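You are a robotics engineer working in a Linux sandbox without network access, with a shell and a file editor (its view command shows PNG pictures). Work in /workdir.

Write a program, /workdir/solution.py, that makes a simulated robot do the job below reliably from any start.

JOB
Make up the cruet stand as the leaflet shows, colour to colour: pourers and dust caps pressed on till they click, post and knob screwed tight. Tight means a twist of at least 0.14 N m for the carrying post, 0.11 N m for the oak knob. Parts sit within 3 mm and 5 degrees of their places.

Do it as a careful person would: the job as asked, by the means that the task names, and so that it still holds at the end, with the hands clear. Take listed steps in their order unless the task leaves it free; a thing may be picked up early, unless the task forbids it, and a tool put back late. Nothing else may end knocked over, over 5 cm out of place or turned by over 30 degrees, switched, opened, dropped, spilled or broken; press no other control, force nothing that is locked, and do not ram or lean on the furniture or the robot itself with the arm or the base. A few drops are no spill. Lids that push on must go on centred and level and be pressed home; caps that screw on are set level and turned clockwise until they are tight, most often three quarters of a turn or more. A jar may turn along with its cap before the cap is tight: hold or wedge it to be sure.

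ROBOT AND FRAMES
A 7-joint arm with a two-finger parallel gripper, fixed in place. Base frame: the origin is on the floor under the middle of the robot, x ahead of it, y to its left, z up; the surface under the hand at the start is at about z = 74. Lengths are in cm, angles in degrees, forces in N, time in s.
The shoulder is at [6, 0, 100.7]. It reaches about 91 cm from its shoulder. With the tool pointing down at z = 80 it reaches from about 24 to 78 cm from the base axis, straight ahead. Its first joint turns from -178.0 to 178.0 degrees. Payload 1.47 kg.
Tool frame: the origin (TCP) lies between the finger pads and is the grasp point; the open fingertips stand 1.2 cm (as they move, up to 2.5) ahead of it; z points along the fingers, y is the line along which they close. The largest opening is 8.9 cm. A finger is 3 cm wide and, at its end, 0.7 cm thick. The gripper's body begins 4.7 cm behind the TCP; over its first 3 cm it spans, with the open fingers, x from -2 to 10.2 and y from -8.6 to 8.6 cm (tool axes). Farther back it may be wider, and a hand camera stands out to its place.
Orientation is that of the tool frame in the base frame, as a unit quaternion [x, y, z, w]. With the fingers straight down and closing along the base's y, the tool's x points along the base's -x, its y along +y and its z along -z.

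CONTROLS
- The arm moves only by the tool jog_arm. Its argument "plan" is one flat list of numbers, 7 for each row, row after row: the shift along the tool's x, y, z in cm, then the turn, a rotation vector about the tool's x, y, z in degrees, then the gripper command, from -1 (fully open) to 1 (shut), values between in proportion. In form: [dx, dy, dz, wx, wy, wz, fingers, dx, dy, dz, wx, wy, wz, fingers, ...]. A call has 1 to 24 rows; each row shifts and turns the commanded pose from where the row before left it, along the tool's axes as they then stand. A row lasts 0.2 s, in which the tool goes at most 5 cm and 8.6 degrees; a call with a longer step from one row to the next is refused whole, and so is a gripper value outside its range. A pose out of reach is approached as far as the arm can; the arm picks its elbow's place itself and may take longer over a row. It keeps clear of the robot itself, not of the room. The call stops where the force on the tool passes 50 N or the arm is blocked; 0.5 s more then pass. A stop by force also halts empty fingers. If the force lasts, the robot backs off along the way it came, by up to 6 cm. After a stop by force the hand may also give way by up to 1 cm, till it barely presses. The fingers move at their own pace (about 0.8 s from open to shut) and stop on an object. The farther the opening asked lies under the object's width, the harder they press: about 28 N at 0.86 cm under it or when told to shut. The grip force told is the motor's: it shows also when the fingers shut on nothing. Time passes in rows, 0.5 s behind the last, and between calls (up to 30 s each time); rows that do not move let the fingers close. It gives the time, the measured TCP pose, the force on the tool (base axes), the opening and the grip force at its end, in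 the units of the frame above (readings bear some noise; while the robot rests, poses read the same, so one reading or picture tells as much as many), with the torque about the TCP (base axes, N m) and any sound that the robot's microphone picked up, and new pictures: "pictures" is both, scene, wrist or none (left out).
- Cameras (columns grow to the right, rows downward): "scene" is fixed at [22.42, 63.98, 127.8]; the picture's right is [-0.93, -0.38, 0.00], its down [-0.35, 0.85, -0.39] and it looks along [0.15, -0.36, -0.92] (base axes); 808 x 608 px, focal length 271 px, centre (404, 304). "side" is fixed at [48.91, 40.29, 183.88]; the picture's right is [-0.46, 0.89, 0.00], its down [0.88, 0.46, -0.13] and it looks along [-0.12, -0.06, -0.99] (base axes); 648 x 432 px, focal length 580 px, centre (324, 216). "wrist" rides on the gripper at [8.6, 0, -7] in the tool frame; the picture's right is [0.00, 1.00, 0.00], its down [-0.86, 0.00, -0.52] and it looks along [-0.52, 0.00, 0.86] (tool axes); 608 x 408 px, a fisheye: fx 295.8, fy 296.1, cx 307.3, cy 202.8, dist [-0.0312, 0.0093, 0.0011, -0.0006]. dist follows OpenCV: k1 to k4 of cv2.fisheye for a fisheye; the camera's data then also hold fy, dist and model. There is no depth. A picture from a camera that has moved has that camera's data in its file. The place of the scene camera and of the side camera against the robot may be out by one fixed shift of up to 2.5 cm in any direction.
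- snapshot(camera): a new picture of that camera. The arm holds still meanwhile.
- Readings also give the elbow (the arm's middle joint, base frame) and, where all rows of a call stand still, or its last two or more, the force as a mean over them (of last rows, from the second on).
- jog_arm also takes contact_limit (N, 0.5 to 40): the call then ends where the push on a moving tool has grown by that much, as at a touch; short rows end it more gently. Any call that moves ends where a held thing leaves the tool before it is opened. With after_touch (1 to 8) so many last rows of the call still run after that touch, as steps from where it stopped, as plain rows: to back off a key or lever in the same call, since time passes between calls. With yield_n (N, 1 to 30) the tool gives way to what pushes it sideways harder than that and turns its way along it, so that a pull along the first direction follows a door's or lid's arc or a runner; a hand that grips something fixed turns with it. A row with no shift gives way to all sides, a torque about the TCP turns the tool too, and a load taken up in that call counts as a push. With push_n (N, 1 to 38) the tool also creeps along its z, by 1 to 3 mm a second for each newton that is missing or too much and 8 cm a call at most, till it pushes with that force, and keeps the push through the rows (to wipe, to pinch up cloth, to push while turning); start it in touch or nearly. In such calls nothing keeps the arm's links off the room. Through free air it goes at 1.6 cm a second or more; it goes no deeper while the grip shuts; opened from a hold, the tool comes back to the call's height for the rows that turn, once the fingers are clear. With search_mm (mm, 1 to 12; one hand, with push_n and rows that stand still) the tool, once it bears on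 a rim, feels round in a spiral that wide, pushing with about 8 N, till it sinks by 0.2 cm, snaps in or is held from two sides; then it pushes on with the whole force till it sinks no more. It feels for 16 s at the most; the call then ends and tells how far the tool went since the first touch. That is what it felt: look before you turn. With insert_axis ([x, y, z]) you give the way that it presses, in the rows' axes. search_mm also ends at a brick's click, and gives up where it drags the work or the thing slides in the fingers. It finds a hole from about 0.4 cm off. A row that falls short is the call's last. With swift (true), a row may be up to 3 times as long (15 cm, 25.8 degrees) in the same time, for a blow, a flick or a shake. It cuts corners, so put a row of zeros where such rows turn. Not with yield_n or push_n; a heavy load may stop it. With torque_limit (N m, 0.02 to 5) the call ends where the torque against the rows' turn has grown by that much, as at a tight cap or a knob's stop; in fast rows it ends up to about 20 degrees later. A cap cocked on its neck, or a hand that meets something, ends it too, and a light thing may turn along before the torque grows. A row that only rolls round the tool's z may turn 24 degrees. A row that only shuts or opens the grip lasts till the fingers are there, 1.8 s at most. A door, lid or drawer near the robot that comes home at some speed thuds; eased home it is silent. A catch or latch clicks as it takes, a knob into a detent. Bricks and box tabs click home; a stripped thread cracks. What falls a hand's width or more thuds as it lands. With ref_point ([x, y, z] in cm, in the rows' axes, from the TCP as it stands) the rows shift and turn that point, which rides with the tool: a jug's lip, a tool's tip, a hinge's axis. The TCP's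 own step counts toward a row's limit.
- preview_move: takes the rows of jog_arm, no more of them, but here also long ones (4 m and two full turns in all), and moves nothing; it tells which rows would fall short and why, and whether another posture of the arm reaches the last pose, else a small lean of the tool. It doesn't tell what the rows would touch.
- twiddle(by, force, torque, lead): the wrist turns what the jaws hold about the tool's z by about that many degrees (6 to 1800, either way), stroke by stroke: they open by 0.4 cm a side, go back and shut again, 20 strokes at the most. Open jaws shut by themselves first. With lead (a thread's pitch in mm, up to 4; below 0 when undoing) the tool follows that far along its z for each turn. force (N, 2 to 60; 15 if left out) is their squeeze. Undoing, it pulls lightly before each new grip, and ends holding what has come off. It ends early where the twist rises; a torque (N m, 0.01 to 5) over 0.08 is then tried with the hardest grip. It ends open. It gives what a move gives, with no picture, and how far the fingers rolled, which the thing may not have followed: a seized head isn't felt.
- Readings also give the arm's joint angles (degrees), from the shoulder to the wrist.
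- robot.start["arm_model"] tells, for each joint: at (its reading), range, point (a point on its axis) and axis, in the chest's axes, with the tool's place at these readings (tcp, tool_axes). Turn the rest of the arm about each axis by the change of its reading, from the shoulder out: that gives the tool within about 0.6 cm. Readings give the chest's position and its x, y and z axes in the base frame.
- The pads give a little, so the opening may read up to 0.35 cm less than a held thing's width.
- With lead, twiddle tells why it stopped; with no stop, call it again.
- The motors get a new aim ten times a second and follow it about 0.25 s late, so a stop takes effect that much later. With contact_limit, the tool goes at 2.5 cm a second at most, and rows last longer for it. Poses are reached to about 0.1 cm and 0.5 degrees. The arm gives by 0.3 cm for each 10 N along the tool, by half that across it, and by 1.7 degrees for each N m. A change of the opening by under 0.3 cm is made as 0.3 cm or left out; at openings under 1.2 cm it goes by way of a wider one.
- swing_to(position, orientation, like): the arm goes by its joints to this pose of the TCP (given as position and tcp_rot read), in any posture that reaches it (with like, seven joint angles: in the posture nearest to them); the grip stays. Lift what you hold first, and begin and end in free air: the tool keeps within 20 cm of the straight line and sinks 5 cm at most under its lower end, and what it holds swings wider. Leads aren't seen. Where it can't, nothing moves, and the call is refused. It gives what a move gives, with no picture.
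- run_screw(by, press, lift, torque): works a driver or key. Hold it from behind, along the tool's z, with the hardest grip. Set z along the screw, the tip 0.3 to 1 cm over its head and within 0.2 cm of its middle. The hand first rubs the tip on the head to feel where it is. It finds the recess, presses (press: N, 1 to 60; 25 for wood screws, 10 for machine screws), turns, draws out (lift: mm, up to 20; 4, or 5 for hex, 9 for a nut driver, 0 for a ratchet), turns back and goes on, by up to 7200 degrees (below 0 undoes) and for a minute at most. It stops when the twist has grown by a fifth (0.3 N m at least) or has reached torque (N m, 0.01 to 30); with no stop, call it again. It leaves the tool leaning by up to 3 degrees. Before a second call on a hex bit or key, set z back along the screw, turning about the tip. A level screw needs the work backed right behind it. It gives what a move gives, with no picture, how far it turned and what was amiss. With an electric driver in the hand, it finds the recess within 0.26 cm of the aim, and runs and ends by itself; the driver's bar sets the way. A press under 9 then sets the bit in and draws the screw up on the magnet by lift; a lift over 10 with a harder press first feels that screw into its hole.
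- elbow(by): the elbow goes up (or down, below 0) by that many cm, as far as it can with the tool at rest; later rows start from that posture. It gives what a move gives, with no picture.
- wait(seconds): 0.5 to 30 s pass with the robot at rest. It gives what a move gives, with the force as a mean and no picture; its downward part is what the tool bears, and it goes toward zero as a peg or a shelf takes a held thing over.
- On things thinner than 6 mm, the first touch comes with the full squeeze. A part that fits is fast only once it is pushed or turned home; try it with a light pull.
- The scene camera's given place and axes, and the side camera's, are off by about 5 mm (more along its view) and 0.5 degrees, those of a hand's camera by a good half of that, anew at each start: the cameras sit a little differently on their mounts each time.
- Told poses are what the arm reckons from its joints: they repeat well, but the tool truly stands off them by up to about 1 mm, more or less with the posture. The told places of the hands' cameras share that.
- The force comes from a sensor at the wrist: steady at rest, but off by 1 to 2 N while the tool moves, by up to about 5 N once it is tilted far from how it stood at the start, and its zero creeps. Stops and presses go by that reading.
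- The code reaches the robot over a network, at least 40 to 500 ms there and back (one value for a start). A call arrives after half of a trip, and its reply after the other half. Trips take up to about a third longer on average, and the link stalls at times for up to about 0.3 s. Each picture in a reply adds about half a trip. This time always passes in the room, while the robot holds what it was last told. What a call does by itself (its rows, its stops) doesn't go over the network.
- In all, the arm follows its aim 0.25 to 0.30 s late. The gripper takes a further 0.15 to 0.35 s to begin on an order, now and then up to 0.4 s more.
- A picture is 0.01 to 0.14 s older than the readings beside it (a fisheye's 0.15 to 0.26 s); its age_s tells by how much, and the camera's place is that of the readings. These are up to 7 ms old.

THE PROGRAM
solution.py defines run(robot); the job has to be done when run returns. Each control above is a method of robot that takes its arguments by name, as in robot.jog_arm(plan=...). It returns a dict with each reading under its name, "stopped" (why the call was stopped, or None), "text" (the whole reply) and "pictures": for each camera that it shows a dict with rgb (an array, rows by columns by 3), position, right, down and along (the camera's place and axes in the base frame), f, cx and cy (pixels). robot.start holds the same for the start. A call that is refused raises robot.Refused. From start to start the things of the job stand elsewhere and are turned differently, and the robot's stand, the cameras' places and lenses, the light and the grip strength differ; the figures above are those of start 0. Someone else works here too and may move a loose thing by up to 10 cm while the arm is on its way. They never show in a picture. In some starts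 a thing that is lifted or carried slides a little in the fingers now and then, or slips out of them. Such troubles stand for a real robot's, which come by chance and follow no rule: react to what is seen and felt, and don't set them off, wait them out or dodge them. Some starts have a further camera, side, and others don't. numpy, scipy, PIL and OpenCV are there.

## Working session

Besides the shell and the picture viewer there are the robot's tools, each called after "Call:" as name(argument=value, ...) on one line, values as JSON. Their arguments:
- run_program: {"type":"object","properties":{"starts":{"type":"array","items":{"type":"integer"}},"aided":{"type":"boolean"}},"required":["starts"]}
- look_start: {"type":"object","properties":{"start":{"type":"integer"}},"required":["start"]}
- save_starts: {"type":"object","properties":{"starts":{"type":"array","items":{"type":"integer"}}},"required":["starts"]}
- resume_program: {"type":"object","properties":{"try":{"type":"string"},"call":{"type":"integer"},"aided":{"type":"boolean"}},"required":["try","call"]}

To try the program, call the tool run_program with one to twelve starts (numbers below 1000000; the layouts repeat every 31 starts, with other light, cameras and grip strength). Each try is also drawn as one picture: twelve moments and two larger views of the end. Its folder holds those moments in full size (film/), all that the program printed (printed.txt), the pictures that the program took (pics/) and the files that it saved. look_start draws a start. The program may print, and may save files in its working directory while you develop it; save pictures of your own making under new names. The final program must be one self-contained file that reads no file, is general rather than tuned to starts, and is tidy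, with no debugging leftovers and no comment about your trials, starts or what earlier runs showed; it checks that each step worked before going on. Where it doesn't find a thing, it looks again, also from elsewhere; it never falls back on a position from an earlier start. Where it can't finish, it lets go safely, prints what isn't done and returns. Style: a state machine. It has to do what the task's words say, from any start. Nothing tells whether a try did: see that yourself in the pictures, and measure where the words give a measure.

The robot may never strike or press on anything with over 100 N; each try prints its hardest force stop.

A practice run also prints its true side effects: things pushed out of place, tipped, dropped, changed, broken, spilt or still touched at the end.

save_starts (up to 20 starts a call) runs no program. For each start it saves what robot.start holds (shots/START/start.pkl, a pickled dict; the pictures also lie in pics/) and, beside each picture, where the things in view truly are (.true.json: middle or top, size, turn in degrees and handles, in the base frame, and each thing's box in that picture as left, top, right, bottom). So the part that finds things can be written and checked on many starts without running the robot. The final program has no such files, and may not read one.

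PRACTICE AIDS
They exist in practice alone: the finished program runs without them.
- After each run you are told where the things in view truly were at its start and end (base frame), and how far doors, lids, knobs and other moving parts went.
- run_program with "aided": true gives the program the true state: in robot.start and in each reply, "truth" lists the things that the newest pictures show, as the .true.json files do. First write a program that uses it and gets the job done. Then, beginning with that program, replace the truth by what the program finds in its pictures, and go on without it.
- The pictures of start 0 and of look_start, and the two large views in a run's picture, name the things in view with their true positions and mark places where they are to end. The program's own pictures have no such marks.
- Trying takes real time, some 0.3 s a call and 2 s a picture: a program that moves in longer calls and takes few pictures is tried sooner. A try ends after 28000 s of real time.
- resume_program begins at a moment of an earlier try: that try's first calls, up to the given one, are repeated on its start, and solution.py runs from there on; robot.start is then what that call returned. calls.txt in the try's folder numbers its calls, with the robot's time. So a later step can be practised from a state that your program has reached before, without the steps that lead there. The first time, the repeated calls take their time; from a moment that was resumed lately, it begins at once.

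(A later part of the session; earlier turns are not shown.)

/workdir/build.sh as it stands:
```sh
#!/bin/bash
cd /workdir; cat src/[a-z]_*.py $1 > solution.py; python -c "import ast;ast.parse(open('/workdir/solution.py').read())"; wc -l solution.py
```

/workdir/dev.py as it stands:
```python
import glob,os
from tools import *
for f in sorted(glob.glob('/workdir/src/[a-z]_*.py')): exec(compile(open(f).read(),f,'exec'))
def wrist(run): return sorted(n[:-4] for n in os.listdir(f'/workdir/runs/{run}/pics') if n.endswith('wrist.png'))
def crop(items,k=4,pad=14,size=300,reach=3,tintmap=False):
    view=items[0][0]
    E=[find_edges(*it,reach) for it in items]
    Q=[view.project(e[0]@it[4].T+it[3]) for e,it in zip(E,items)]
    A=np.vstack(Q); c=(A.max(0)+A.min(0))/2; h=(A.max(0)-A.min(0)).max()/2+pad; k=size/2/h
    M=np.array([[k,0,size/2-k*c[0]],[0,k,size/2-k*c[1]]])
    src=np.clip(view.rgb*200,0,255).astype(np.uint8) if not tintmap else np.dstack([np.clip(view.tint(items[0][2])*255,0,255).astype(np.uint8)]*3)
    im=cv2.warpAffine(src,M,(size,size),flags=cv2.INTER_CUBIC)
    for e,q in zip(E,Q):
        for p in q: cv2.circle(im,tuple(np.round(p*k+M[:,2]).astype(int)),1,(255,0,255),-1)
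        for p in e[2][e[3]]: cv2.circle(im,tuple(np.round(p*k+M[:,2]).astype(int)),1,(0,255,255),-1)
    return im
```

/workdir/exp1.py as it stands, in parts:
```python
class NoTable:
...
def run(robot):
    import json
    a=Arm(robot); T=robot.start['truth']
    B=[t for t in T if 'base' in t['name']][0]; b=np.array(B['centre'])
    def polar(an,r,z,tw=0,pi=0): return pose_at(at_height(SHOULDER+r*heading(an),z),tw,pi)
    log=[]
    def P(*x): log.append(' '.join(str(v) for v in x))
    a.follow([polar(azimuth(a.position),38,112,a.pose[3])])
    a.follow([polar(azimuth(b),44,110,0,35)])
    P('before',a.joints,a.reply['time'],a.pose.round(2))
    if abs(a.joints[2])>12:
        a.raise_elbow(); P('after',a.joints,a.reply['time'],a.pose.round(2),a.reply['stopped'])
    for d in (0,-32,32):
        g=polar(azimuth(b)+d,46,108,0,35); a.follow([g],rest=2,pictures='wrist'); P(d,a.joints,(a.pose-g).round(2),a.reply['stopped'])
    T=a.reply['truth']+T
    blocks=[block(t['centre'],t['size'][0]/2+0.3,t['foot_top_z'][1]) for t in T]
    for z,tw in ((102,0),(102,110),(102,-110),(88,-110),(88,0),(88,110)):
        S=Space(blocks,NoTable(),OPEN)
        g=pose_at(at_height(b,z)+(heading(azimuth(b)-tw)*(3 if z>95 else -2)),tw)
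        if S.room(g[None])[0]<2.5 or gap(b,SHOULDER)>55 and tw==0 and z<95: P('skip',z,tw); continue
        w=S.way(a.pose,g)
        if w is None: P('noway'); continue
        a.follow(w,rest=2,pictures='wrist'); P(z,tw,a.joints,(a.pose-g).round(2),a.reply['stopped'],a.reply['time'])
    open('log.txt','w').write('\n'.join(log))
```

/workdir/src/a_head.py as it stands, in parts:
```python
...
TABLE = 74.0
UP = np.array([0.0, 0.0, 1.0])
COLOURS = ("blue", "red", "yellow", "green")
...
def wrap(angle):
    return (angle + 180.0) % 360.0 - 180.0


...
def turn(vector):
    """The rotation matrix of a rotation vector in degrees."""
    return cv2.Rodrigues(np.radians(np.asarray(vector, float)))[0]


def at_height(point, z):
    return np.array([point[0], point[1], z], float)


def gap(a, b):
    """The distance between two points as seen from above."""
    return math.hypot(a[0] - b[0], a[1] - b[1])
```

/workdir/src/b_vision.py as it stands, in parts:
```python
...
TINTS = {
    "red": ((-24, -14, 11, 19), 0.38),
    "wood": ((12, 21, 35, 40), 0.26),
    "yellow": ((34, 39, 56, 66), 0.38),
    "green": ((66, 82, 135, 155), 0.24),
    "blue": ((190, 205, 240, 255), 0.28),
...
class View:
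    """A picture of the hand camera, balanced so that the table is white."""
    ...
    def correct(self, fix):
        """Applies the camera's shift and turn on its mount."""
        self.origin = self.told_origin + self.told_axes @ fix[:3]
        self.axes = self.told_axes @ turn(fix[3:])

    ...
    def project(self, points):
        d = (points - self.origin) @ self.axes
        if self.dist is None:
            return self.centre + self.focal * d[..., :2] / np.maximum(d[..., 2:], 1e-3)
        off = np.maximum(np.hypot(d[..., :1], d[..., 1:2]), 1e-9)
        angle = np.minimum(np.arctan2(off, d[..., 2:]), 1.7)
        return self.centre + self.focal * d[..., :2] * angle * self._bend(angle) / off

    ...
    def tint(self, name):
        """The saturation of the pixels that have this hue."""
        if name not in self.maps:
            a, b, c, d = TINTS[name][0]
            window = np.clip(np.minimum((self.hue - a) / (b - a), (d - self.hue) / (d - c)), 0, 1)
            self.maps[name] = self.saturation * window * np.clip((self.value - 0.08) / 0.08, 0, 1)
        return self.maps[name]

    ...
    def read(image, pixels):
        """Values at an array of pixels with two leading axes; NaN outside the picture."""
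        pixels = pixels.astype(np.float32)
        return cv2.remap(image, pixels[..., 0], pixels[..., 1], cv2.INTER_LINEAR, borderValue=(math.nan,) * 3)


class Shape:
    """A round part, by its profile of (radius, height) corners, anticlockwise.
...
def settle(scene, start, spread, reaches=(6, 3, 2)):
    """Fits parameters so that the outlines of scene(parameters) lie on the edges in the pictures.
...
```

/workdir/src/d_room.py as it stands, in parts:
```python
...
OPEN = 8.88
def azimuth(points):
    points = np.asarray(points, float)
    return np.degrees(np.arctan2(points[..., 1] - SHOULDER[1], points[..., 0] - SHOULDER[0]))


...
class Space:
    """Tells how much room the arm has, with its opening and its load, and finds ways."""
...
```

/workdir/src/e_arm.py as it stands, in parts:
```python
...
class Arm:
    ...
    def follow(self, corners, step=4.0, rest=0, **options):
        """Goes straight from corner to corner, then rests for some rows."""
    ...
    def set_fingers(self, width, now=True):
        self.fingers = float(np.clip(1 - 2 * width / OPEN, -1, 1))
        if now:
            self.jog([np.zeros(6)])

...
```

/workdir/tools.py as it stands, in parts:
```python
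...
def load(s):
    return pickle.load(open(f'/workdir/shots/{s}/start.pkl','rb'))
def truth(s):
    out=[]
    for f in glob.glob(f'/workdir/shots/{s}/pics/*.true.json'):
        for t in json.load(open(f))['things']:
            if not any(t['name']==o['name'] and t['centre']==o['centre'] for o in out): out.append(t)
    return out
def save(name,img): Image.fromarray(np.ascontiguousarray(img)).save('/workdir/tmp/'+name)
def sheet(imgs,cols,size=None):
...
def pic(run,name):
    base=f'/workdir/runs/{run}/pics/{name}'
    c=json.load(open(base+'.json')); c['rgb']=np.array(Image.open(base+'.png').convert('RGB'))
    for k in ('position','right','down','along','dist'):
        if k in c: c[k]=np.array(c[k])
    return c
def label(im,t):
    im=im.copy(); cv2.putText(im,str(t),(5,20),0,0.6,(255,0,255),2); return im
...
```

View /workdir/tmp/a.png

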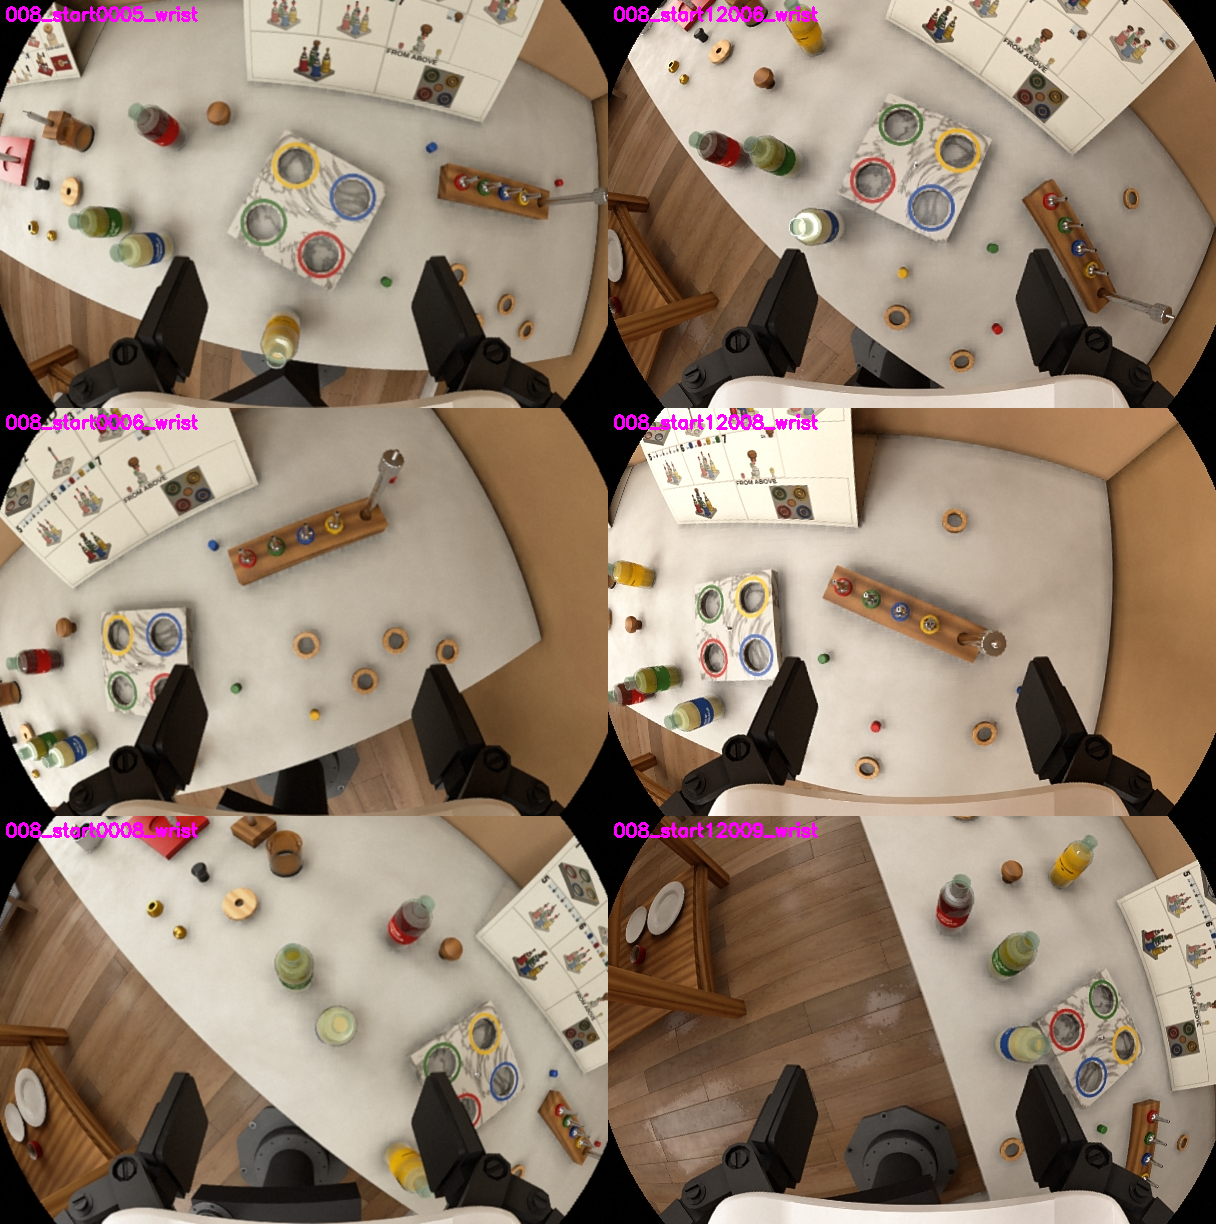

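```bash
cd /workdir && python - <<'EOF'
s=open('exp1.py').read()
s=s.replace("    a.follow([polar(azimuth(a.position)","    a.set_fingers(0,False); TT=list(T)\n    a.follow([polar(azimuth(a.position)")
s=s.replace("P(d,a.joints","TT+=a.reply['truth']; P(d,a.joints")
s=s.replace("    T=a.reply['truth']+T\n","    T=TT\n")
s=s.replace("P(z,tw,a.joints","TT=TT+a.reply['truth']; P(z,tw,a.joints")
s=s.replace("Space(blocks,NoTable(),OPEN)","Space(blocks,NoTable(),0)")
s+="    json.dump(TT,open('truth.json','w'))\n"
open('exp1.py','w').write(s)
EOF
./build.sh exp1.py
```

```text
446 solution.py
```

Call:
run_program(starts=[2,9,11,15,19,20,25,28], aided=true)

```text
start 2: the program ran to its end; ended at 44 s after 14 calls; force stops 0; side effects: none; picture: runs/009_start2/film.png
truly, at the start (base frame, cm): marble cruet base middle [12.3, 57.7, 76.1], turned -2.0 degrees; olive oil cruet middle [-16.2, 43.9, 80.9], turned -164.0 degrees; cork drip collar middle [36.2, 71.2, 74.5], turned 93.0 degrees; sunflower oil cruet middle [-5.1, 41.1, 80.9], turned 86.0 degrees; cork drip collar middle [33.3, 42.3, 74.5], turned -130.0 degrees; wine vinegar cruet middle [-10.9, 57.4, 80.9], turned 149.0 degrees; cork drip collar middle [43.7, 46.2, 74.5], turned 81.0 degrees; rice vinegar cruet middle [-3.6, 52.4, 80.9], turned 90.0 degrees; cork drip collar middle [41.5, 54.0, 74.5], turned 20.0 degrees; carrying post middle [45.3, 62.6, 84.7], turned -88.0 degrees; green pourer middle [31.0, 62.2, 79.0], turned 2.0 degrees; green dust cap middle [22.7, 43.6, 74.9], turned 111.0 degrees; yellow pourer middle [40.0, 62.5, 79.0], turned 2.0 degrees; yellow dust cap middle [32.3, 35.9, 74.9], turned 164.0 degrees; red pourer middle [26.5, 62.1, 79.0], turned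 2.0 degrees; red dust cap middle [53.2, 60.4, 74.9], turned 119.0 degrees
truly, at the end (base frame, cm): marble cruet base middle [12.3, 57.7, 76.1], turned -2.0 degrees; olive oil cruet middle [-16.2, 43.9, 80.9], turned -164.0 degrees; cork drip collar middle [36.2, 71.2, 74.5], turned 93.0 degrees; sunflower oil cruet middle [-5.1, 41.1, 80.9], turned 86.0 degrees; cork drip collar middle [33.3, 42.3, 74.5], turned -130.0 degrees; wine vinegar cruet middle [-10.9, 57.4, 80.9], turned 149.0 degrees; cork drip collar middle [43.7, 46.2, 74.5], turned 81.0 degrees; rice vinegar cruet middle [-3.6, 52.4, 80.9], turned 90.0 degrees; cork drip collar middle [41.5, 54.0, 74.5], turned 20.0 degrees; carrying post middle [45.3, 62.6, 84.7], turned -88.0 degrees; green pourer middle [31.0, 62.2, 79.0], turned 2.0 degrees; green dust cap middle [22.7, 43.6, 74.9], turned 111.0 degrees; yellow pourer middle [40.0, 62.5, 79.0], turned 2.0 degrees; yellow dust cap middle [32.3, 35.9, 74.9], turned 164.0 degrees; red pourer middle [26.5, 62.1, 79.0], turned 2.0 degrees; red dust cap middle [53.2, 60.4, 74.9], turned 119.0 degrees

start 9: the program ran to its end; ended at 43 s after 13 calls; force stops 0; side effects: none; picture: runs/009_start9/film.png
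truly, at the start (base frame, cm): marble cruet base middle [1.8, 54.2, 76.1], turned 8.0 degrees; olive oil cruet middle [-24.8, 59.5, 80.9], turned 141.0 degrees; cork drip collar middle [37.8, 48.3, 74.5], turned -118.0 degrees; sunflower oil cruet middle [-36.7, 41.8, 80.9], turned -116.0 degrees; cork drip collar middle [45.3, 44.6, 74.5], turned 86.0 degrees; wine vinegar cruet middle [-12.7, 43.3, 80.9], turned 90.0 degrees; cork drip collar middle [2.4, 33.5, 74.5], turned -2.0 degrees; rice vinegar cruet middle [-11.7, 36.1, 80.9], turned 155.0 degrees; cork drip collar middle [12.1, 30.1, 74.5], turned 143.0 degrees; carrying post middle [36.0, 59.6, 84.7], turned -92.0 degrees; green pourer middle [21.7, 60.1, 79.0], turned -2.0 degrees; green dust cap middle [50.0, 45.4, 74.9], turned -55.0 degrees; yellow pourer middle [30.7, 59.8, 79.0], turned -2.0 degrees; yellow dust cap middle [12.8, 39.2, 74.9], turned 31.0 degrees; red pourer middle [17.2, 60.3, 79.0], turned -2.0 degrees; red dust cap middle [14.3, 43.2, 74.9], turned 68.0 degrees
truly, at the end (base frame, cm): marble cruet base middle [1.8, 54.2, 76.1], turned 8.0 degrees; olive oil cruet middle [-24.8, 59.5, 80.9], turned 141.0 degrees; cork drip collar middle [37.8, 48.3, 74.5], turned -118.0 degrees; sunflower oil cruet middle [-36.7, 41.8, 80.9], turned -116.0 degrees; cork drip collar middle [45.3, 44.6, 74.5], turned 86.0 degrees; wine vinegar cruet middle [-12.7, 43.3, 80.9], turned 90.0 degrees; cork drip collar middle [2.4, 33.5, 74.5], turned -2.0 degrees; rice vinegar cruet middle [-11.7, 36.1, 80.9], turned 155.0 degrees; cork drip collar middle [12.1, 30.1, 74.5], turned 143.0 degrees; carrying post middle [36.0, 59.6, 84.7], turned -92.0 degrees; green pourer middle [21.7, 60.1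, 79.0], turned -2.0 degrees; green dust cap middle [50.0, 45.4, 74.9], turned -55.0 degrees; yellow pourer middle [30.7, 59.8, 79.0], turned -2.0 degrees; yellow dust cap middle [12.8, 39.2, 74.9], turned 31.0 degrees; red pourer middle [17.2, 60.3, 79.0], turned -2.0 degrees; red dust cap middle [14.3, 43.2, 74.9], turned 68.0 degrees

start 11: the program ran to its end; ended at 52 s after 13 calls; force stops 0; side effects: none; picture: runs/009_start11/film.png
truly, at the start (base frame, cm): marble cruet base middle [41.8, 10.5, 76.1], turned -94.0 degrees; olive oil cruet middle [37.8, 32.8, 80.9], turned 122.0 degrees; cork drip collar middle [31.5, -10.3, 74.5], turned -147.0 degrees; sunflower oil cruet middle [58.9, 11.9, 80.9], turned 59.0 degrees; cork drip collar middle [38.9, -40.2, 74.5], turned 72.0 degrees; wine vinegar cruet middle [63.7, 31.0, 80.9], turned -105.0 degrees; cork drip collar middle [52.3, -26.6, 74.5], turned 95.0 degrees; rice vinegar cruet middle [29.7, 32.7, 80.9], turned -101.0 degrees; cork drip collar middle [34.7, -19.6, 74.5], turned 101.0 degrees; carrying post middle [65.1, -27.2, 84.7], turned -172.0 degrees; green pourer middle [63.0, -13.1, 79.0], turned -82.0 degrees; green dust cap middle [47.7, -40.5, 74.9], turned 16.0 degrees; yellow pourer middle [64.3, -22.0, 79.0], turned -82.0 degrees; yellow dust cap middle [47.2, -5.8, 74.9], turned 127.0 degrees; red pourer middle [62.4, -8.6, 79.0], turned -82.0 degrees; red dust cap middle [52.7, -5.8, 74.9], turned -158.0 degrees
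truly, at the end (base frame, cm): marble cruet base middle [41.8, 10.5, 76.1], turned -94.0 degrees; olive oil cruet middle [37.8, 32.8, 80.9], turned 122.0 degrees; cork drip collar middle [31.5, -10.3, 74.5], turned -147.0 degrees; sunflower oil cruet middle [58.9, 11.9, 80.9], turned 59.0 degrees; cork drip collar middle [38.9, -40.2, 74.5], turned 72.0 degrees; wine vinegar cruet middle [63.7, 31.0, 80.9], turned -105.0 degrees; cork drip collar middle [52.3, -26.6, 74.5], turned 95.0 degrees; rice vinegar cruet middle [29.7, 32.7, 80.9], turned -101.0 degrees; cork drip collar middle [34.7, -19.6, 74.5], turned 101.0 degrees; carrying post middle [65.1, -27.2, 84.7], turned -172.0 degrees; green pourer middle [63.0, -13.1, 79.0], turned -82.0 degrees; green dust cap middle [47.7, -40.5, 74.9], turned 16.0 degrees; yellow pourer middle [64.3, -22.0, 79.0], turned -82.0 degrees; yellow dust cap middle [47.2, -5.8, 74.9], turned 127.0 degrees; red pourer middle [62.4, -8.6, 79.0], turned -82.0 degrees; red dust cap middle [52.7, -5.8, 74.9], turned -158.0 degrees

start 15: the program ran to its end; ended at 44 s after 13 calls; force stops 0; side effects: none; picture: runs/009_start15/film.png
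truly, at the start (base frame, cm): marble cruet base middle [24.1, 51.1, 76.1], turned -46.0 degrees; olive oil cruet middle [40.8, 55.4, 80.9], turned 110.0 degrees; cork drip collar middle [51.3, 13.5, 74.5], turned 62.0 degrees; sunflower oil cruet middle [4.9, 57.4, 80.9], turned -115.0 degrees; cork drip collar middle [46.9, 24.2, 74.5], turned -122.0 degrees; wine vinegar cruet middle [19.1, 73.1, 80.9], turned 126.0 degrees; cork drip collar middle [20.5, 35.5, 74.5], turned -6.0 degrees; rice vinegar cruet middle [5.6, 42.6, 80.9], turned 164.0 degrees; cork drip collar middle [69.0, 50.6, 74.5], turned -178.0 degrees; carrying post middle [56.4, 32.0, 84.7], turned -135.0 degrees; green pourer middle [46.3, 42.1, 79.0], turned -45.0 degrees; green dust cap middle [29.6, 21.3, 74.9], turned -66.0 degrees; yellow pourer middle [52.7, 35.7, 79.0], turned -45.0 degrees; yellow dust cap middle [26.2, 33.4, 74.9], turned -95.0 degrees; red pourer middle [43.1, 45.3, 79.0], turned -45.0 degrees; red dust cap middle [31.1, 33.0, 74.9], turned -145.0 degrees
truly, at the end (base frame, cm): marble cruet base middle [24.1, 51.1, 76.1], turned -46.0 degrees; olive oil cruet middle [40.8, 55.4, 80.9], turned 110.0 degrees; cork drip collar middle [51.3, 13.5, 74.5], turned 62.0 degrees; sunflower oil cruet middle [4.9, 57.4, 80.9], turned -115.0 degrees; cork drip collar middle [46.9, 24.2, 74.5], turned -122.0 degrees; wine vinegar cruet middle [19.1, 73.1, 80.9], turned 126.0 degrees; cork drip collar middle [20.5, 35.5, 74.5], turned -6.0 degrees; rice vinegar cruet middle [5.6, 42.6, 80.9], turned 164.0 degrees; cork drip collar middle [69.0, 50.6, 74.5], turned -178.0 degrees; carrying post middle [56.4, 32.0, 84.7], turned -135.0 degrees; green pourer middle [46.3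, 42.1, 79.0], turned -45.0 degrees; green dust cap middle [29.6, 21.3, 74.9], turned -66.0 degrees; yellow pourer middle [52.7, 35.7, 79.0], turned -45.0 degrees; yellow dust cap middle [26.2, 33.4, 74.9], turned -95.0 degrees; red pourer middle [43.1, 45.3, 79.0], turned -45.0 degrees; red dust cap middle [31.1, 33.0, 74.9], turned -145.0 degrees

start 19: the program ran to its end; ended at 45 s after 13 calls; force stops 0; side effects: none; picture: runs/009_start19/film.png
truly, at the start (base frame, cm): marble cruet base middle [49.4, 21.2, 76.1], turned -89.0 degrees; olive oil cruet middle [32.6, 31.4, 80.9], turned -106.0 degrees; cork drip collar middle [44.6, -2.1, 74.5], turned 161.0 degrees; sunflower oil cruet middle [30.8, 17.7, 80.9], turned -146.0 degrees; cork drip collar middle [34.5, 2.3, 74.5], turned 60.0 degrees; wine vinegar cruet middle [52.2, 37.7, 80.9], turned 95.0 degrees; cork drip collar middle [33.2, -20.6, 74.5], turned -86.0 degrees; rice vinegar cruet middle [64.2, 29.8, 80.9], turned -137.0 degrees; cork drip collar middle [52.7, -25.9, 74.5], turned -38.0 degrees; carrying post middle [65.2, -20.0, 84.7], turned -178.0 degrees; green pourer middle [64.6, -5.7, 79.0], turned -88.0 degrees; green dust cap middle [49.7, 5.8, 74.9], turned 144.0 degrees; yellow pourer middle [64.9, -14.7, 79.0], turned -88.0 degrees; yellow dust cap middle [61.7, -29.1, 74.9], turned 30.0 degrees; red pourer middle [64.4, -1.2, 79.0], turned -88.0 degrees; red dust cap middle [38.6, -9.5, 74.9], turned -4.0 degrees
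truly, at the end (base frame, cm): marble cruet base middle [49.4, 21.2, 76.1], turned -89.0 degrees; olive oil cruet middle [32.6, 31.4, 80.9], turned -106.0 degrees; cork drip collar middle [44.6, -2.1, 74.5], turned 161.0 degrees; sunflower oil cruet middle [30.8, 17.7, 80.9], turned -146.0 degrees; cork drip collar middle [34.5, 2.3, 74.5], turned 60.0 degrees; wine vinegar cruet middle [52.2, 37.7, 80.9], turned 95.0 degrees; cork drip collar middle [33.2, -20.6, 74.5], turned -86.0 degrees; rice vinegar cruet middle [64.2, 29.8, 80.9], turned -137.0 degrees; cork drip collar middle [52.7, -25.9, 74.5], turned -38.0 degrees; carrying post middle [65.2, -20.0, 84.7], turned -178.0 degrees; green pourer middle [64.6, -5.7, 79.0], turned -88.0 degrees; green dust cap middle [49.7, 5.8, 74.9], turned 144.0 degrees; yellow pourer middle [64.9, -14.7, 79.0], turned -88.0 degrees; yellow dust cap middle [61.7, -29.1, 74.9], turned 30.0 degrees; red pourer middle [64.4, -1.2, 79.0], turned -88.0 degrees; red dust cap middle [38.6, -9.5, 74.9], turned -4.0 degrees

start 20: the program ran to its end; ended at 52 s after 13 calls; force stops 0; side effects: none; picture: runs/009_start20/film.png
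truly, at the start (base frame, cm): marble cruet base middle [29.3, 40.8, 76.1], turned 30.0 degrees; olive oil cruet middle [34.6, 59.5, 80.9], turned -98.0 degrees; cork drip collar middle [59.0, 1.7, 74.5], turned -89.0 degrees; sunflower oil cruet middle [10.6, 37.9, 80.9], turned -42.0 degrees; cork drip collar middle [52.5, 12.3, 74.5], turned -105.0 degrees; wine vinegar cruet middle [11.6, 57.8, 80.9], turned -66.0 degrees; cork drip collar middle [42.6, 31.2, 74.5], turned 134.0 degrees; rice vinegar cruet middle [9.6, 70.9, 80.9], turned 131.0 degrees; cork drip collar middle [39.7, 12.5, 74.5], turned 54.0 degrees; carrying post middle [69.4, 21.3, 84.7], turned -133.0 degrees; green pourer middle [58.9, 31.0, 79.0], turned -43.0 degrees; green dust cap middle [30.5, 21.0, 74.9], turned 7.0 degrees; yellow pourer middle [65.5, 24.9, 79.0], turned -43.0 degrees; yellow dust cap middle [62.3, 19.1, 74.9], turned -118.0 degrees; red pourer middle [55.6, 34.1, 79.0], turned -43.0 degrees; red dust cap middle [51.0, 21.7, 74.9], turned 51.0 degrees
truly, at the end (base frame, cm): marble cruet base middle [29.3, 40.8, 76.1], turned 30.0 degrees; olive oil cruet middle [34.6, 59.5, 80.9], turned -98.0 degrees; cork drip collar middle [59.0, 1.7, 74.5], turned -89.0 degrees; sunflower oil cruet middle [10.6, 37.9, 80.9], turned -42.0 degrees; cork drip collar middle [52.5, 12.3, 74.5], turned -105.0 degrees; wine vinegar cruet middle [11.6, 57.8, 80.9], turned -66.0 degrees; cork drip collar middle [42.6, 31.2, 74.5], turned 134.0 degrees; rice vinegar cruet middle [9.6, 70.9, 80.9], turned 131.0 degrees; cork drip collar middle [39.7, 12.5, 74.5], turned 54.0 degrees; carrying post middle [69.4, 21.3, 84.7], turned -133.0 degrees; green pourer middle [58.9, 31.0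, 79.0], turned -43.0 degrees; green dust cap middle [30.5, 21.0, 74.9], turned 7.0 degrees; yellow pourer middle [65.5, 24.9, 79.0], turned -43.0 degrees; yellow dust cap middle [62.3, 19.1, 74.9], turned -118.0 degrees; red pourer middle [55.6, 34.1, 79.0], turned -43.0 degrees; red dust cap middle [51.0, 21.7, 74.9], turned 51.0 degrees

start 25: the program ran to its end; ended at 41 s after 12 calls; force stops 0; side effects: none; picture: runs/009_start25/film.png
truly, at the start (base frame, cm): marble cruet base middle [2.6, 62.9, 76.1], turned 94.0 degrees; olive oil cruet middle [-12.6, 61.5, 80.9], turned 71.0 degrees; cork drip collar middle [4.2, 35.8, 74.5], turned -160.0 degrees; sunflower oil cruet middle [-11.0, 48.5, 80.9], turned -107.0 degrees; cork drip collar middle [51.7, 40.2, 74.5], turned 47.0 degrees; wine vinegar cruet middle [0.5, 43.4, 80.9], turned -109.0 degrees; cork drip collar middle [20.5, 41.8, 74.5], turned 131.0 degrees; rice vinegar cruet middle [-12.6, 70.1, 80.9], turned 61.0 degrees; cork drip collar middle [24.0, 51.9, 74.5], turned 85.0 degrees; carrying post middle [45.3, 66.3, 84.7], turned -83.0 degrees; green pourer middle [31.1, 64.5, 79.0], turned 7.0 degrees; green dust cap middle [20.2, 67.2, 74.9], turned 2.0 degrees; yellow pourer middle [40.0, 65.6, 79.0], turned 7.0 degrees; yellow dust cap middle [17.9, 50.3, 74.9], turned 0.0 degrees; red pourer middle [26.6, 64.0, 79.0], turned 7.0 degrees; red dust cap middle [35.3, 47.5, 74.9], turned 50.0 degrees
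truly, at the end (base frame, cm): marble cruet base middle [2.6, 62.9, 76.1], turned 94.0 degrees; olive oil cruet middle [-12.6, 61.5, 80.9], turned 71.0 degrees; cork drip collar middle [4.2, 35.8, 74.5], turned -160.0 degrees; sunflower oil cruet middle [-11.0, 48.5, 80.9], turned -107.0 degrees; cork drip collar middle [51.7, 40.2, 74.5], turned 47.0 degrees; wine vinegar cruet middle [0.5, 43.4, 80.9], turned -109.0 degrees; cork drip collar middle [20.5, 41.8, 74.5], turned 131.0 degrees; rice vinegar cruet middle [-12.6, 70.1, 80.9], turned 61.0 degrees; cork drip collar middle [24.0, 51.9, 74.5], turned 85.0 degrees; carrying post middle [45.3, 66.3, 84.7], turned -83.0 degrees; green pourer middle [31.1, 64.5, 79.0], turned 7.0 degrees; green dust cap middle [20.2, 67.2, 74.9], turned 2.0 degrees; yellow pourer middle [40.0, 65.6, 79.0], turned 7.0 degrees; yellow dust cap middle [17.9, 50.3, 74.9], turned 0.0 degrees; red pourer middle [26.6, 64.0, 79.0], turned 7.0 degrees; red dust cap middle [35.3, 47.5, 74.9], turned 50.0 degrees

start 28: the program ran to its end; ended at 44 s after 13 calls; force stops 0; side effects: none; picture: runs/009_start28/film.png
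truly, at the start (base frame, cm): marble cruet base middle [47.5, 6.5, 76.1], turned -164.0 degrees; olive oil cruet middle [31.4, 12.9, 80.9], turned -45.0 degrees; cork drip collar middle [41.5, -37.0, 74.5], turned -162.0 degrees; sunflower oil cruet middle [63.2, 9.7, 80.9], turned -169.0 degrees; cork drip collar middle [31.3, 1.6, 74.5], turned 35.0 degrees; wine vinegar cruet middle [34.6, 31.2, 80.9], turned 38.0 degrees; cork drip collar middle [43.4, -12.7, 74.5], turned -152.0 degrees; rice vinegar cruet middle [49.2, 34.2, 80.9], turned 99.0 degrees; cork drip collar middle [31.8, -35.7, 74.5], turned -62.0 degrees; carrying post middle [55.6, -30.5, 84.7], turned 174.0 degrees; green pourer middle [57.2, -16.3, 79.0], turned -96.0 degrees; green dust cap middle [44.0, -22.2, 74.9], turned 127.0 degrees; yellow pourer middle [56.2, -25.3, 79.0], turned -96.0 degrees; yellow dust cap middle [42.7, -28.9, 74.9], turned 33.0 degrees; red pourer middle [57.7, -11.8, 79.0], turned -96.0 degrees; red dust cap middle [64.0, -33.7, 74.9], turned -162.0 degrees
truly, at the end (base frame, cm): marble cruet base middle [47.5, 6.5, 76.1], turned -164.0 degrees; olive oil cruet middle [31.4, 12.9, 80.9], turned -45.0 degrees; cork drip collar middle [41.5, -37.0, 74.5], turned -162.0 degrees; sunflower oil cruet middle [63.2, 9.7, 80.9], turned -169.0 degrees; cork drip collar middle [31.3, 1.6, 74.5], turned 35.0 degrees; wine vinegar cruet middle [34.6, 31.2, 80.9], turned 38.0 degrees; cork drip collar middle [43.4, -12.7, 74.5], turned -152.0 degrees; rice vinegar cruet middle [49.2, 34.2, 80.9], turned 99.0 degrees; cork drip collar middle [31.8, -35.7, 74.5], turned -62.0 degrees; carrying post middle [55.6, -30.5, 84.7], turned 174.0 degrees; green pourer middle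 [57.2, -16.3, 79.0], turned -96.0 degrees; green dust cap middle [44.0, -22.2, 74.9], turned 127.0 degrees; yellow pourer middle [56.2, -25.3, 79.0], turned -96.0 degrees; yellow dust cap middle [42.7, -28.9, 74.9], turned 33.0 degrees; red pourer middle [57.7, -11.8, 79.0], turned -96.0 degrees; red dust cap middle [64.0, -33.7, 74.9], turned -162.0 degrees
```

```bash
cd /workdir && cat > src/c_parts.py <<'EOF'


# ---------------------------------------------------------------- the parts

BASE_TOP = TABLE + 2.8
WELLS = {"blue": (4.7, -4.7, 0), "red": (-4.7, -4.7, 0), "yellow": (4.7, 4.7, 0), "green": (-4.7, 4.7, 0)}
RING = Shape((3.38, 0), (2.83, 0))
LEVEL = np.eye(3)


def plan_grid(x, y, z):
    return np.stack([*np.meshgrid(x, y, indexing="ij"), np.full((len(x), len(y)), z)], -1)


def spot_base(view):
    """Looks for the four coloured rings; gives x, y and turn of the base, or None."""
    grid = plan_grid(np.arange(-60, 90, 0.4), np.arange(-75, 90, 0.4), BASE_TOP)
    pixels = view.project(grid)
    radius = np.hypot(*np.mgrid[-13:14, -13:14]) * 0.4
    ring, beside = abs(radius - 3.1) < 0.45, (abs(radius - 3.1) > 0.9) & (radius < 5.2)
    kernel = np.float32(ring / ring.sum() - beside / beside.sum())
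    likeness = {}
    for colour in COLOURS:
        tinted = np.clip(np.nan_to_num(view.read(view.tint(colour), pixels)) / TINTS[colour][1] * 2 - 0.7, 0, 1)
        likeness[colour] = np.clip(cv2.dilate(cv2.filter2D(tinted, -1, kernel), np.ones((3, 3))), 0, None) ** 0.5
    best, found = 0.47, None
    for yaw in range(-180, 180, 5):
        score = sum(np.roll(likeness[c], -np.round(turn(yaw * UP) @ WELLS[c] / 0.4).astype(int)[:2], (0, 1))
                    for c in COLOURS) / 4
        if score.max() > best:
            best, found = score.max(), np.array([*grid[np.unravel_index(score.argmax(), score.shape)][:2], yaw])
    spot_base.best = best
    return found


def rings(view, base):
    return [(view, RING, c, at_height(base, BASE_TOP) + turn(base[2] * UP) @ WELLS[c], LEVEL) for c in COLOURS]


def calibrate(views, base):
    """Finds the base and how the camera sits on its mount, from several views of the rings."""
    def scene(values):
        for view in views:
            view.correct(values[3:])
        return [item for view in views for item in rings(view, values[:3])]

    values, found = settle(scene, [*base, 0, 0, 0, 0, 0, 0], [1, 1, 3, 0.3, 0.3, 0.6, 0.3, 0.3, 0.3], (9, 6, 4, 2, 2))
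    return values[:3], values[3:], found
EOF
cat >> dev.py <<'EOF'
def runs(*pre): return sorted((os.path.basename(d) for p in pre for d in glob.glob(f'/workdir/runs/{p}_*')),key=lambda r:int(r.split('start')[1]))
def num(r): return int(r.split('start')[1])
def tr(r):
    f=f'/workdir/runs/{r}/truth.json'
    L=truth(num(r)%31)+(json.load(open(f)) if os.path.exists(f) else []); out=[]
    for t in L:
        if not any(t['name']==o['name'] and np.abs(np.subtract(t['centre'],o['centre'])).max()<0.3 for o in out): out.append(t)
    return out
def tbase(T):
    b=[t for t in T if 'base' in t['name']][0]; return np.array([*b['centre'][:2],b['yaw']])
np.set_printoptions(suppress=True,linewidth=200)
EOF
python - <<'EOF'
from dev import *
import time
for s in range(31):
    st=load(s); b=tbase(truth(s)); o=[]
    for c,p in st['pictures'].items():
        t=time.time(); f=spot_base(View(p))
        o.append(f"{c} "+('-' if f is None else f"{gap(f,b):.1f} {wrap(f[2]-b[2]):.0f} [{spot_base.best:.2f}]"))
    print(s,' | '.join(o))
print(time.time()-t)
fixes={}
for r in runs('008','009'):
    V=[View(pic(r,n)) for n in wrist(r)[1:]]; b=tbase(tr(r))
    f=spot_base(V[0]); sc=spot_base.best
    t=time.time(); B,fix,found=calibrate(V,f); fixes[r]=fix
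    B2,fix2,_=calibrate(V[:6],f)
    print(r,len(V),round(sc,2),(B-b).round(2),fix.round(2),found.mean().round(2),'| high only',(B2-B)[:2].round(2),(fix2-fix).round(2),round(time.time()-t,1))
pickle.dump(fixes,open('fixes.pkl','wb'))
print(sorted({t['name'] for r in runs('009') for t in tr(r)}))
EOF
```

```text
0 scene 2.4 -1 [0.92] | wrist 0.3 -1 [0.92] | side 1.4 -1 [0.85]
1 scene 1.6 -2 [0.92] | wrist 0.2 -2 [0.93] | side 2.0 -2 [0.89]
2 scene 2.3 -3 [0.87] | wrist - | side 1.7 -3 [0.92]
3 scene 2.3 -4 [0.84] | wrist 0.4 -4 [0.91] | side 0.9 1 [0.81]
4 scene 2.1 -1 [0.89] | wrist 0.3 -6 [0.87] | side 0.5 -6 [0.89]
5 scene 2.4 1 [0.52] | wrist - | side 1.4 1 [0.86]
6 scene 1.7 -4 [0.85] | wrist - | side 0.5 -4 [0.89]
7 scene 3.4 -5 [0.90] | wrist 0.4 0 [0.79] | side 1.4 0 [0.92]
8 scene 1.3 -5 [0.85] | wrist - | side 2.6 -5 [0.90]
9 scene 3.4 -3 [0.83] | wrist 0.4 -3 [0.85] | side 1.6 -3 [0.88]
10 scene 1.1 -1 [0.92] | wrist 1.0 -1 [0.92] | side 1.6 -1 [0.90]
11 scene 1.8 -1 [0.89] | wrist 0.4 -1 [0.93] | side 1.9 -6 [0.90]
12 scene 1.8 1 [0.94] | wrist 0.6 1 [0.90] | side 1.8 1 [0.90]
13 scene 1.4 0 [0.86] | wrist - | side 0.8 -5 [0.86]
14 scene 2.6 -3 [0.82] | wrist 0.4 -3 [0.54] | side 1.2 -3 [0.86]
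15 scene 1.9 -4 [0.87] | wrist 0.5 -4 [0.78] | side 1.9 -4 [0.84]
16 scene 2.1 -3 [0.87] | wrist 0.4 -3 [0.87] | side 2.0 -3 [0.90]
17 scene 0.9 -1 [0.89] | wrist 0.9 -1 [0.95] | side -
18 scene 1.4 -2 [0.90] | wrist 0.4 -2 [0.92] | side 1.2 -2 [0.86]
19 scene 1.4 -1 [0.87] | wrist 0.3 -1 [0.92] | side 1.5 -6 [0.90]
20 scene 1.8 0 [0.84] | wrist 1.1 0 [0.70] | side 1.7 0 [0.86]
21 scene 1.9 -5 [0.87] | wrist 0.3 -5 [0.84] | side -
22 scene 1.4 -2 [0.89] | wrist - | side 1.5 -2 [0.89]
23 scene 3.1 -2 [0.93] | wrist 0.1 -2 [0.72] | side 2.3 -2 [0.87]
24 scene 1.5 1 [0.86] | wrist 0.2 1 [0.91] | side 1.3 -4 [0.93]
25 scene 1.1 -4 [0.86] | wrist 0.2 -4 [0.90] | side 1.4 1 [0.94]
26 scene 2.3 -2 [0.79] | wrist 0.4 -2 [0.86] | side 1.8 -2 [0.66]
27 scene 0.7 -2 [0.92] | wrist 0.7 -2 [0.90] | side 1.6 -2 [0.84]
28 scene 3.0 -1 [0.96] | wrist 0.4 -1 [0.92] | side 1.3 -1 [0.93]
29 scene 3.4 -1 [0.88] | wrist 0.3 -6 [0.88] | side 1.4 -1 [0.93]
30 scene 1.9 -3 [0.90] | wrist - | side 1.6 -3 [0.91]
0.18294358253479004
008_start0 9 0.89 [ 0.02 -0.06 -0.43] [-0.11 -0.2   0.25 -0.15  0.04  0.01] 0.92 | high only [0.01 0.03] [ 0.07 -0.04 -0.02 -0.04 -0.1   0.  ] 0.5
009_start2 8 0.9 [-0.09  0.05 -0.35] [-0.09  0.23  0.36 -0.27 -0.03  0.1 ] 0.95 | high only [ 0.02 -0.02] [ 0.05 -0.13 -0.01 -0.21 -0.05  0.01] 0.5
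008_start7 9 0.87 [-0.07 -0.11  0.41] [-0.05 -0.03  0.35 -0.14  0.09  0.02] 0.9 | high only [ 0.01 -0.03] [ 0.04 -0.05 -0.   -0.07 -0.04  0.  ] 0.5
009_start9 9 0.89 [0.09 0.03 0.39] [-0.14 -0.01  0.28 -0.14 -0.06  0.22] 0.96 | high only [0. 0.] [-0.09 -0.04 -0.05 -0.07  0.12  0.02] 0.5Traceback (most recent call last):
  File "<stdin>", line 14, in <module>
  File "/workdir/src/c_parts.py", line 47, in calibrate
    values, found = settle(scene, [*base, 0, 0, 0, 0, 0, 0], [1, 1, 3, 0.3, 0.3, 0.6, 0.3, 0.3, 0.3], (9, 6, 4, 2, 2))
                                  ^^^^^^^^^^^^^^^^^^^^^^^^^
TypeError: Value after * must be an iterable, not NoneType
```

```bash
cd /workdir && python - <<'EOF'
from dev import *
import time
fixes={}
for r in runs('008','009'):
    V=[View(pic(r,n)) for n in wrist(r)[1:]]; b=tbase(tr(r))
    f=[x for x in (spot_base(v) for v in V[:3]) if x is not None][0]
    t=time.time(); B,fix,found=calibrate(V,f); fixes[r]=fix
    B2,fix2,_=calibrate(V[:6],f)
    def scene(p):
        for v in V: v.correct(p[3:9])
        return [(a,b_,c,o+p[9]*UP,x) for v in V for a,b_,c,o,x in rings(v,p[:3])]
    p,_=settle(scene,[*B,*fix,0],[1,1,3,.5,.5,1,.5,.5,.5,1],(2,2,2))
    print(r,len(V),(B-b).round(2),fix.round(2),found.mean().round(2),'| high only',(fix2-fix).round(2),'| dz',p[9].round(2),p[3:9].round(2))
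pickle.dump(fixes,open('fixes.pkl','wb'))
print(sorted({t['name'] for r in runs('009') for t in tr(r)}))
ims=[label(pic(r,wrist(r)[k])['rgb'],r) for r,k in (('009_start11',1),('009_start11',3),('009_start19',2),('009_start25',3))]
save('a.png',sheet(ims,2))
EOF
```

```text
008_start0 9 [ 0.02 -0.06 -0.43] [-0.11 -0.2   0.25 -0.15  0.04  0.01] 0.92 | high only [ 0.07 -0.04 -0.02 -0.04 -0.1   0.  ] | dz 0.12 [-0.11 -0.1   0.15 -0.06  0.04  0.03]
009_start2 8 [-0.09  0.05 -0.35] [-0.09  0.23  0.36 -0.27 -0.03  0.1 ] 0.95 | high only [ 0.05 -0.13 -0.01 -0.21 -0.05  0.01] | dz 0.11 [-0.09  0.31  0.27 -0.19 -0.03  0.1 ]
008_start7 9 [-0.07 -0.11  0.41] [-0.05 -0.03  0.35 -0.14  0.09  0.02] 0.9 | high only [ 0.04 -0.05 -0.   -0.07 -0.04  0.  ] | dz 0.08 [-0.05  0.03  0.29 -0.09  0.09  0.04]
009_start9 9 [0.09 0.03 0.39] [-0.14 -0.01  0.28 -0.14 -0.06  0.22] 0.96 | high only [-0.09 -0.04 -0.05 -0.07  0.12  0.02] | dz 0.07 [-0.14  0.05  0.22 -0.08 -0.06  0.23]
009_start11 9 [ 0.13  0.15 -0.2 ] [-0.04 -0.07  0.07 -0.07  0.35  0.1 ] 0.85 | high only [ 0.15  0.   -0.05  0.01 -0.21 -0.01] | dz 0.09 [-0.05 -0.   -0.   -0.02  0.36  0.1 ]
008_start12 8 [-0.02 -0.12 -0.16] [-0.09  0.03 -0.16 -0.15  0.19 -0.06] 0.96 | high only [ 0.1  -0.09 -0.02 -0.13 -0.14 -0.02] | dz 0.1 [-0.09  0.11 -0.25 -0.06  0.19 -0.06]
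009_start15 9 [ 0.05 -0.08  0.46] [ 0.15  0.05 -0.06 -0.41  0.05 -0.09] 0.94 | high only [ 0.04 -0.11 -0.02 -0.16 -0.05 -0.01] | dz 0.16 [ 0.15  0.18 -0.18 -0.3   0.05 -0.1 ]
009_start19 9 [-0.01  0.08 -0.37] [ 0.02 -0.09  0.3   0.01  0.01 -0.03] 0.94 | high only [ 0.11 -0.06 -0.02 -0.08 -0.16 -0.02] | dz 0.12 [ 0.02  0.01  0.2   0.09  0.01 -0.03]
009_start20 9 [-0.    0.12  0.52] [ 0.18 -0.15  0.56 -0.48  0.46  0.37] 0.93 | high only [ 0.06 -0.03 -0.02 -0.05 -0.1  -0.01] | dz 0.13 [ 0.17 -0.06  0.46 -0.4   0.47  0.39]
009_start25 7 [0.04 0.1  0.07] [ 0.04 -0.17 -0.09 -0.14  0.11 -0.07] 0.96 | high only [ 0.04  0.    0.01  0.01 -0.06 -0.01] | dz 0.1 [ 0.04 -0.08 -0.18 -0.05  0.11 -0.07]
009_start28 9 [-0.05 -0.03  0.45] [ 0.2   0.23 -0.02  0.15  0.06 -0.1 ] 0.91 | high only [ 0.03 -0.09  0.01 -0.13 -0.04 -0.01] | dz 0.09 [ 0.2   0.3  -0.09  0.21  0.06 -0.1 ]
['carrying post', 'cork drip collar', 'green dust cap', 'green pourer', 'marble cruet base', 'olive oil cruet', 'red dust cap', 'red pourer', 'rice vinegar cruet', 'sunflower oil cruet', 'wine vinegar cruet', 'yellow dust cap', 'yellow pourer']
```

View /workdir/tmp/a.png

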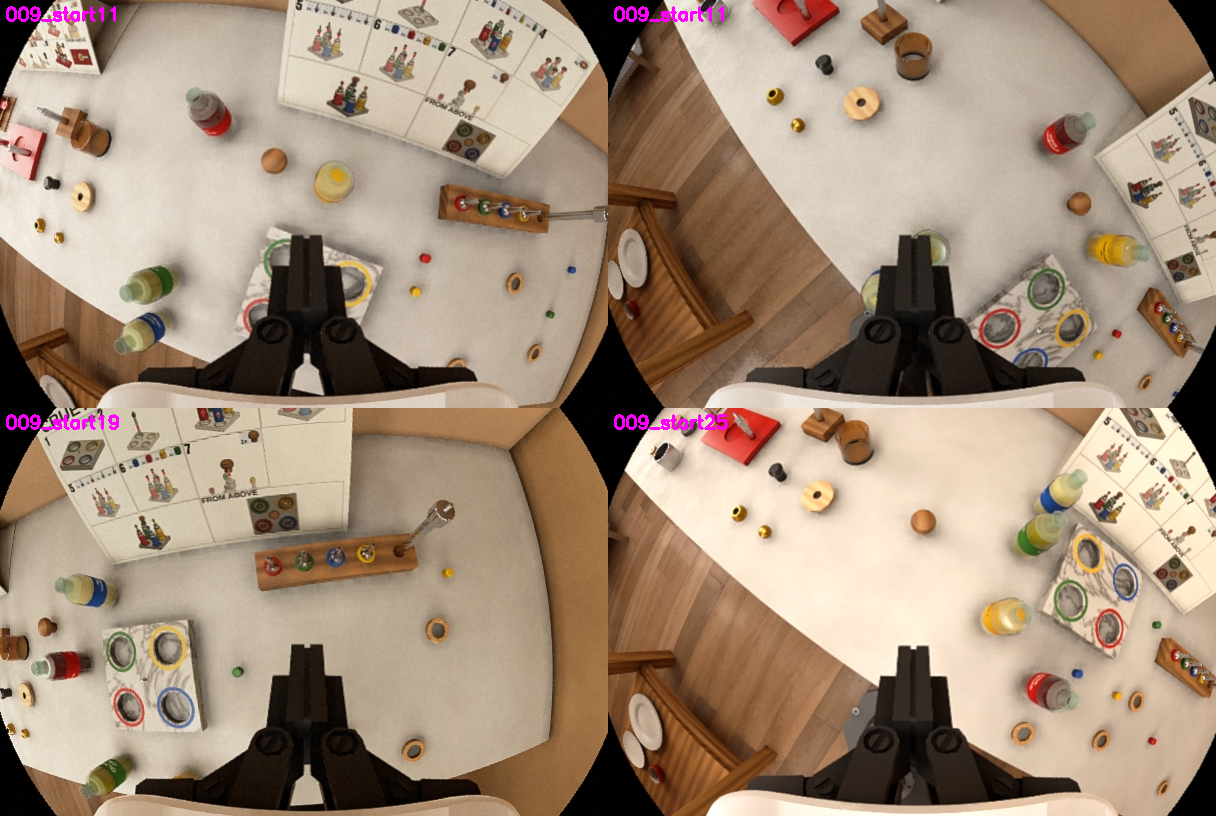

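```bash
cd /workdir && sed -i 's/^BASE_TOP = TABLE + 2.8/BASE_TOP = TABLE + 2.9/' src/c_parts.py && cat > mkfix.py <<'EOF'
from dev import *
fixes={}
for r in runs('008','009'):
    V=[View(pic(r,n)) for n in wrist(r)[1:]]
    fixes[r]=calibrate(V,tbase(tr(r)))[1]
V=[View(pic('004_start3',n)) for n in wrist('004_start3')[1:8]]
fixes['004_start3']=fixes['005_start3']=fixes['006_start3']=calibrate(V,[48,9.5,4])[1]
pickle.dump(fixes,open('fixes.pkl','wb')); print(fixes['004_start3'])
EOF
python mkfix.py; cat >> dev.py <<'EOF'
FIX=pickle.load(open('/workdir/fixes.pkl','rb'))
def views(r): return [View(pic(r,n),FIX[r]) for n in wrist(r) if n[:3]!='000']
CR={'olive oil cruet':'green','rice vinegar cruet':'blue','wine vinegar cruet':'red','sunflower oil cruet':'yellow'}
EOF
python - <<'EOF'
from dev import *
LABEL=Shape((2.4,3.4),(2.4,7.5))
ims=[]
for r in ('009_start25','009_start19','008_start12'):
    V=views(r)
    for t in tr(r):
        if t['name'] in ('sunflower oil cruet','wine vinegar cruet'):
            o=at_height(t['centre'],74); L=[]
            for v in V:
                q=v.project(o+6*UP)
                if 50<q[0]<558 and 40<q[1]<330 and gap(v.origin,o)>8 and not(230<q[0]<385 and q[1]>220): L.append(v)
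            L.sort(key=lambda v:gap(v.origin,o))
            for v in L[:1]+L[-1:]:
                ims.append([crop([(v,LABEL,CR[t['name']],o,LEVEL)],size=200,pad=18,tintmap=m) for m in (0,1)])
save('a.png',sheet([x for k in range(0,len(ims),6) for m in (0,1) for x in ([i[m] for i in ims[k:k+6]]+[ims[0][0]*0]*6)[:6]],6))
EOF
```

```text
[-0.16590378  0.05004621  0.76679126  0.0677891  -0.01397868 -0.0234218 ]
```

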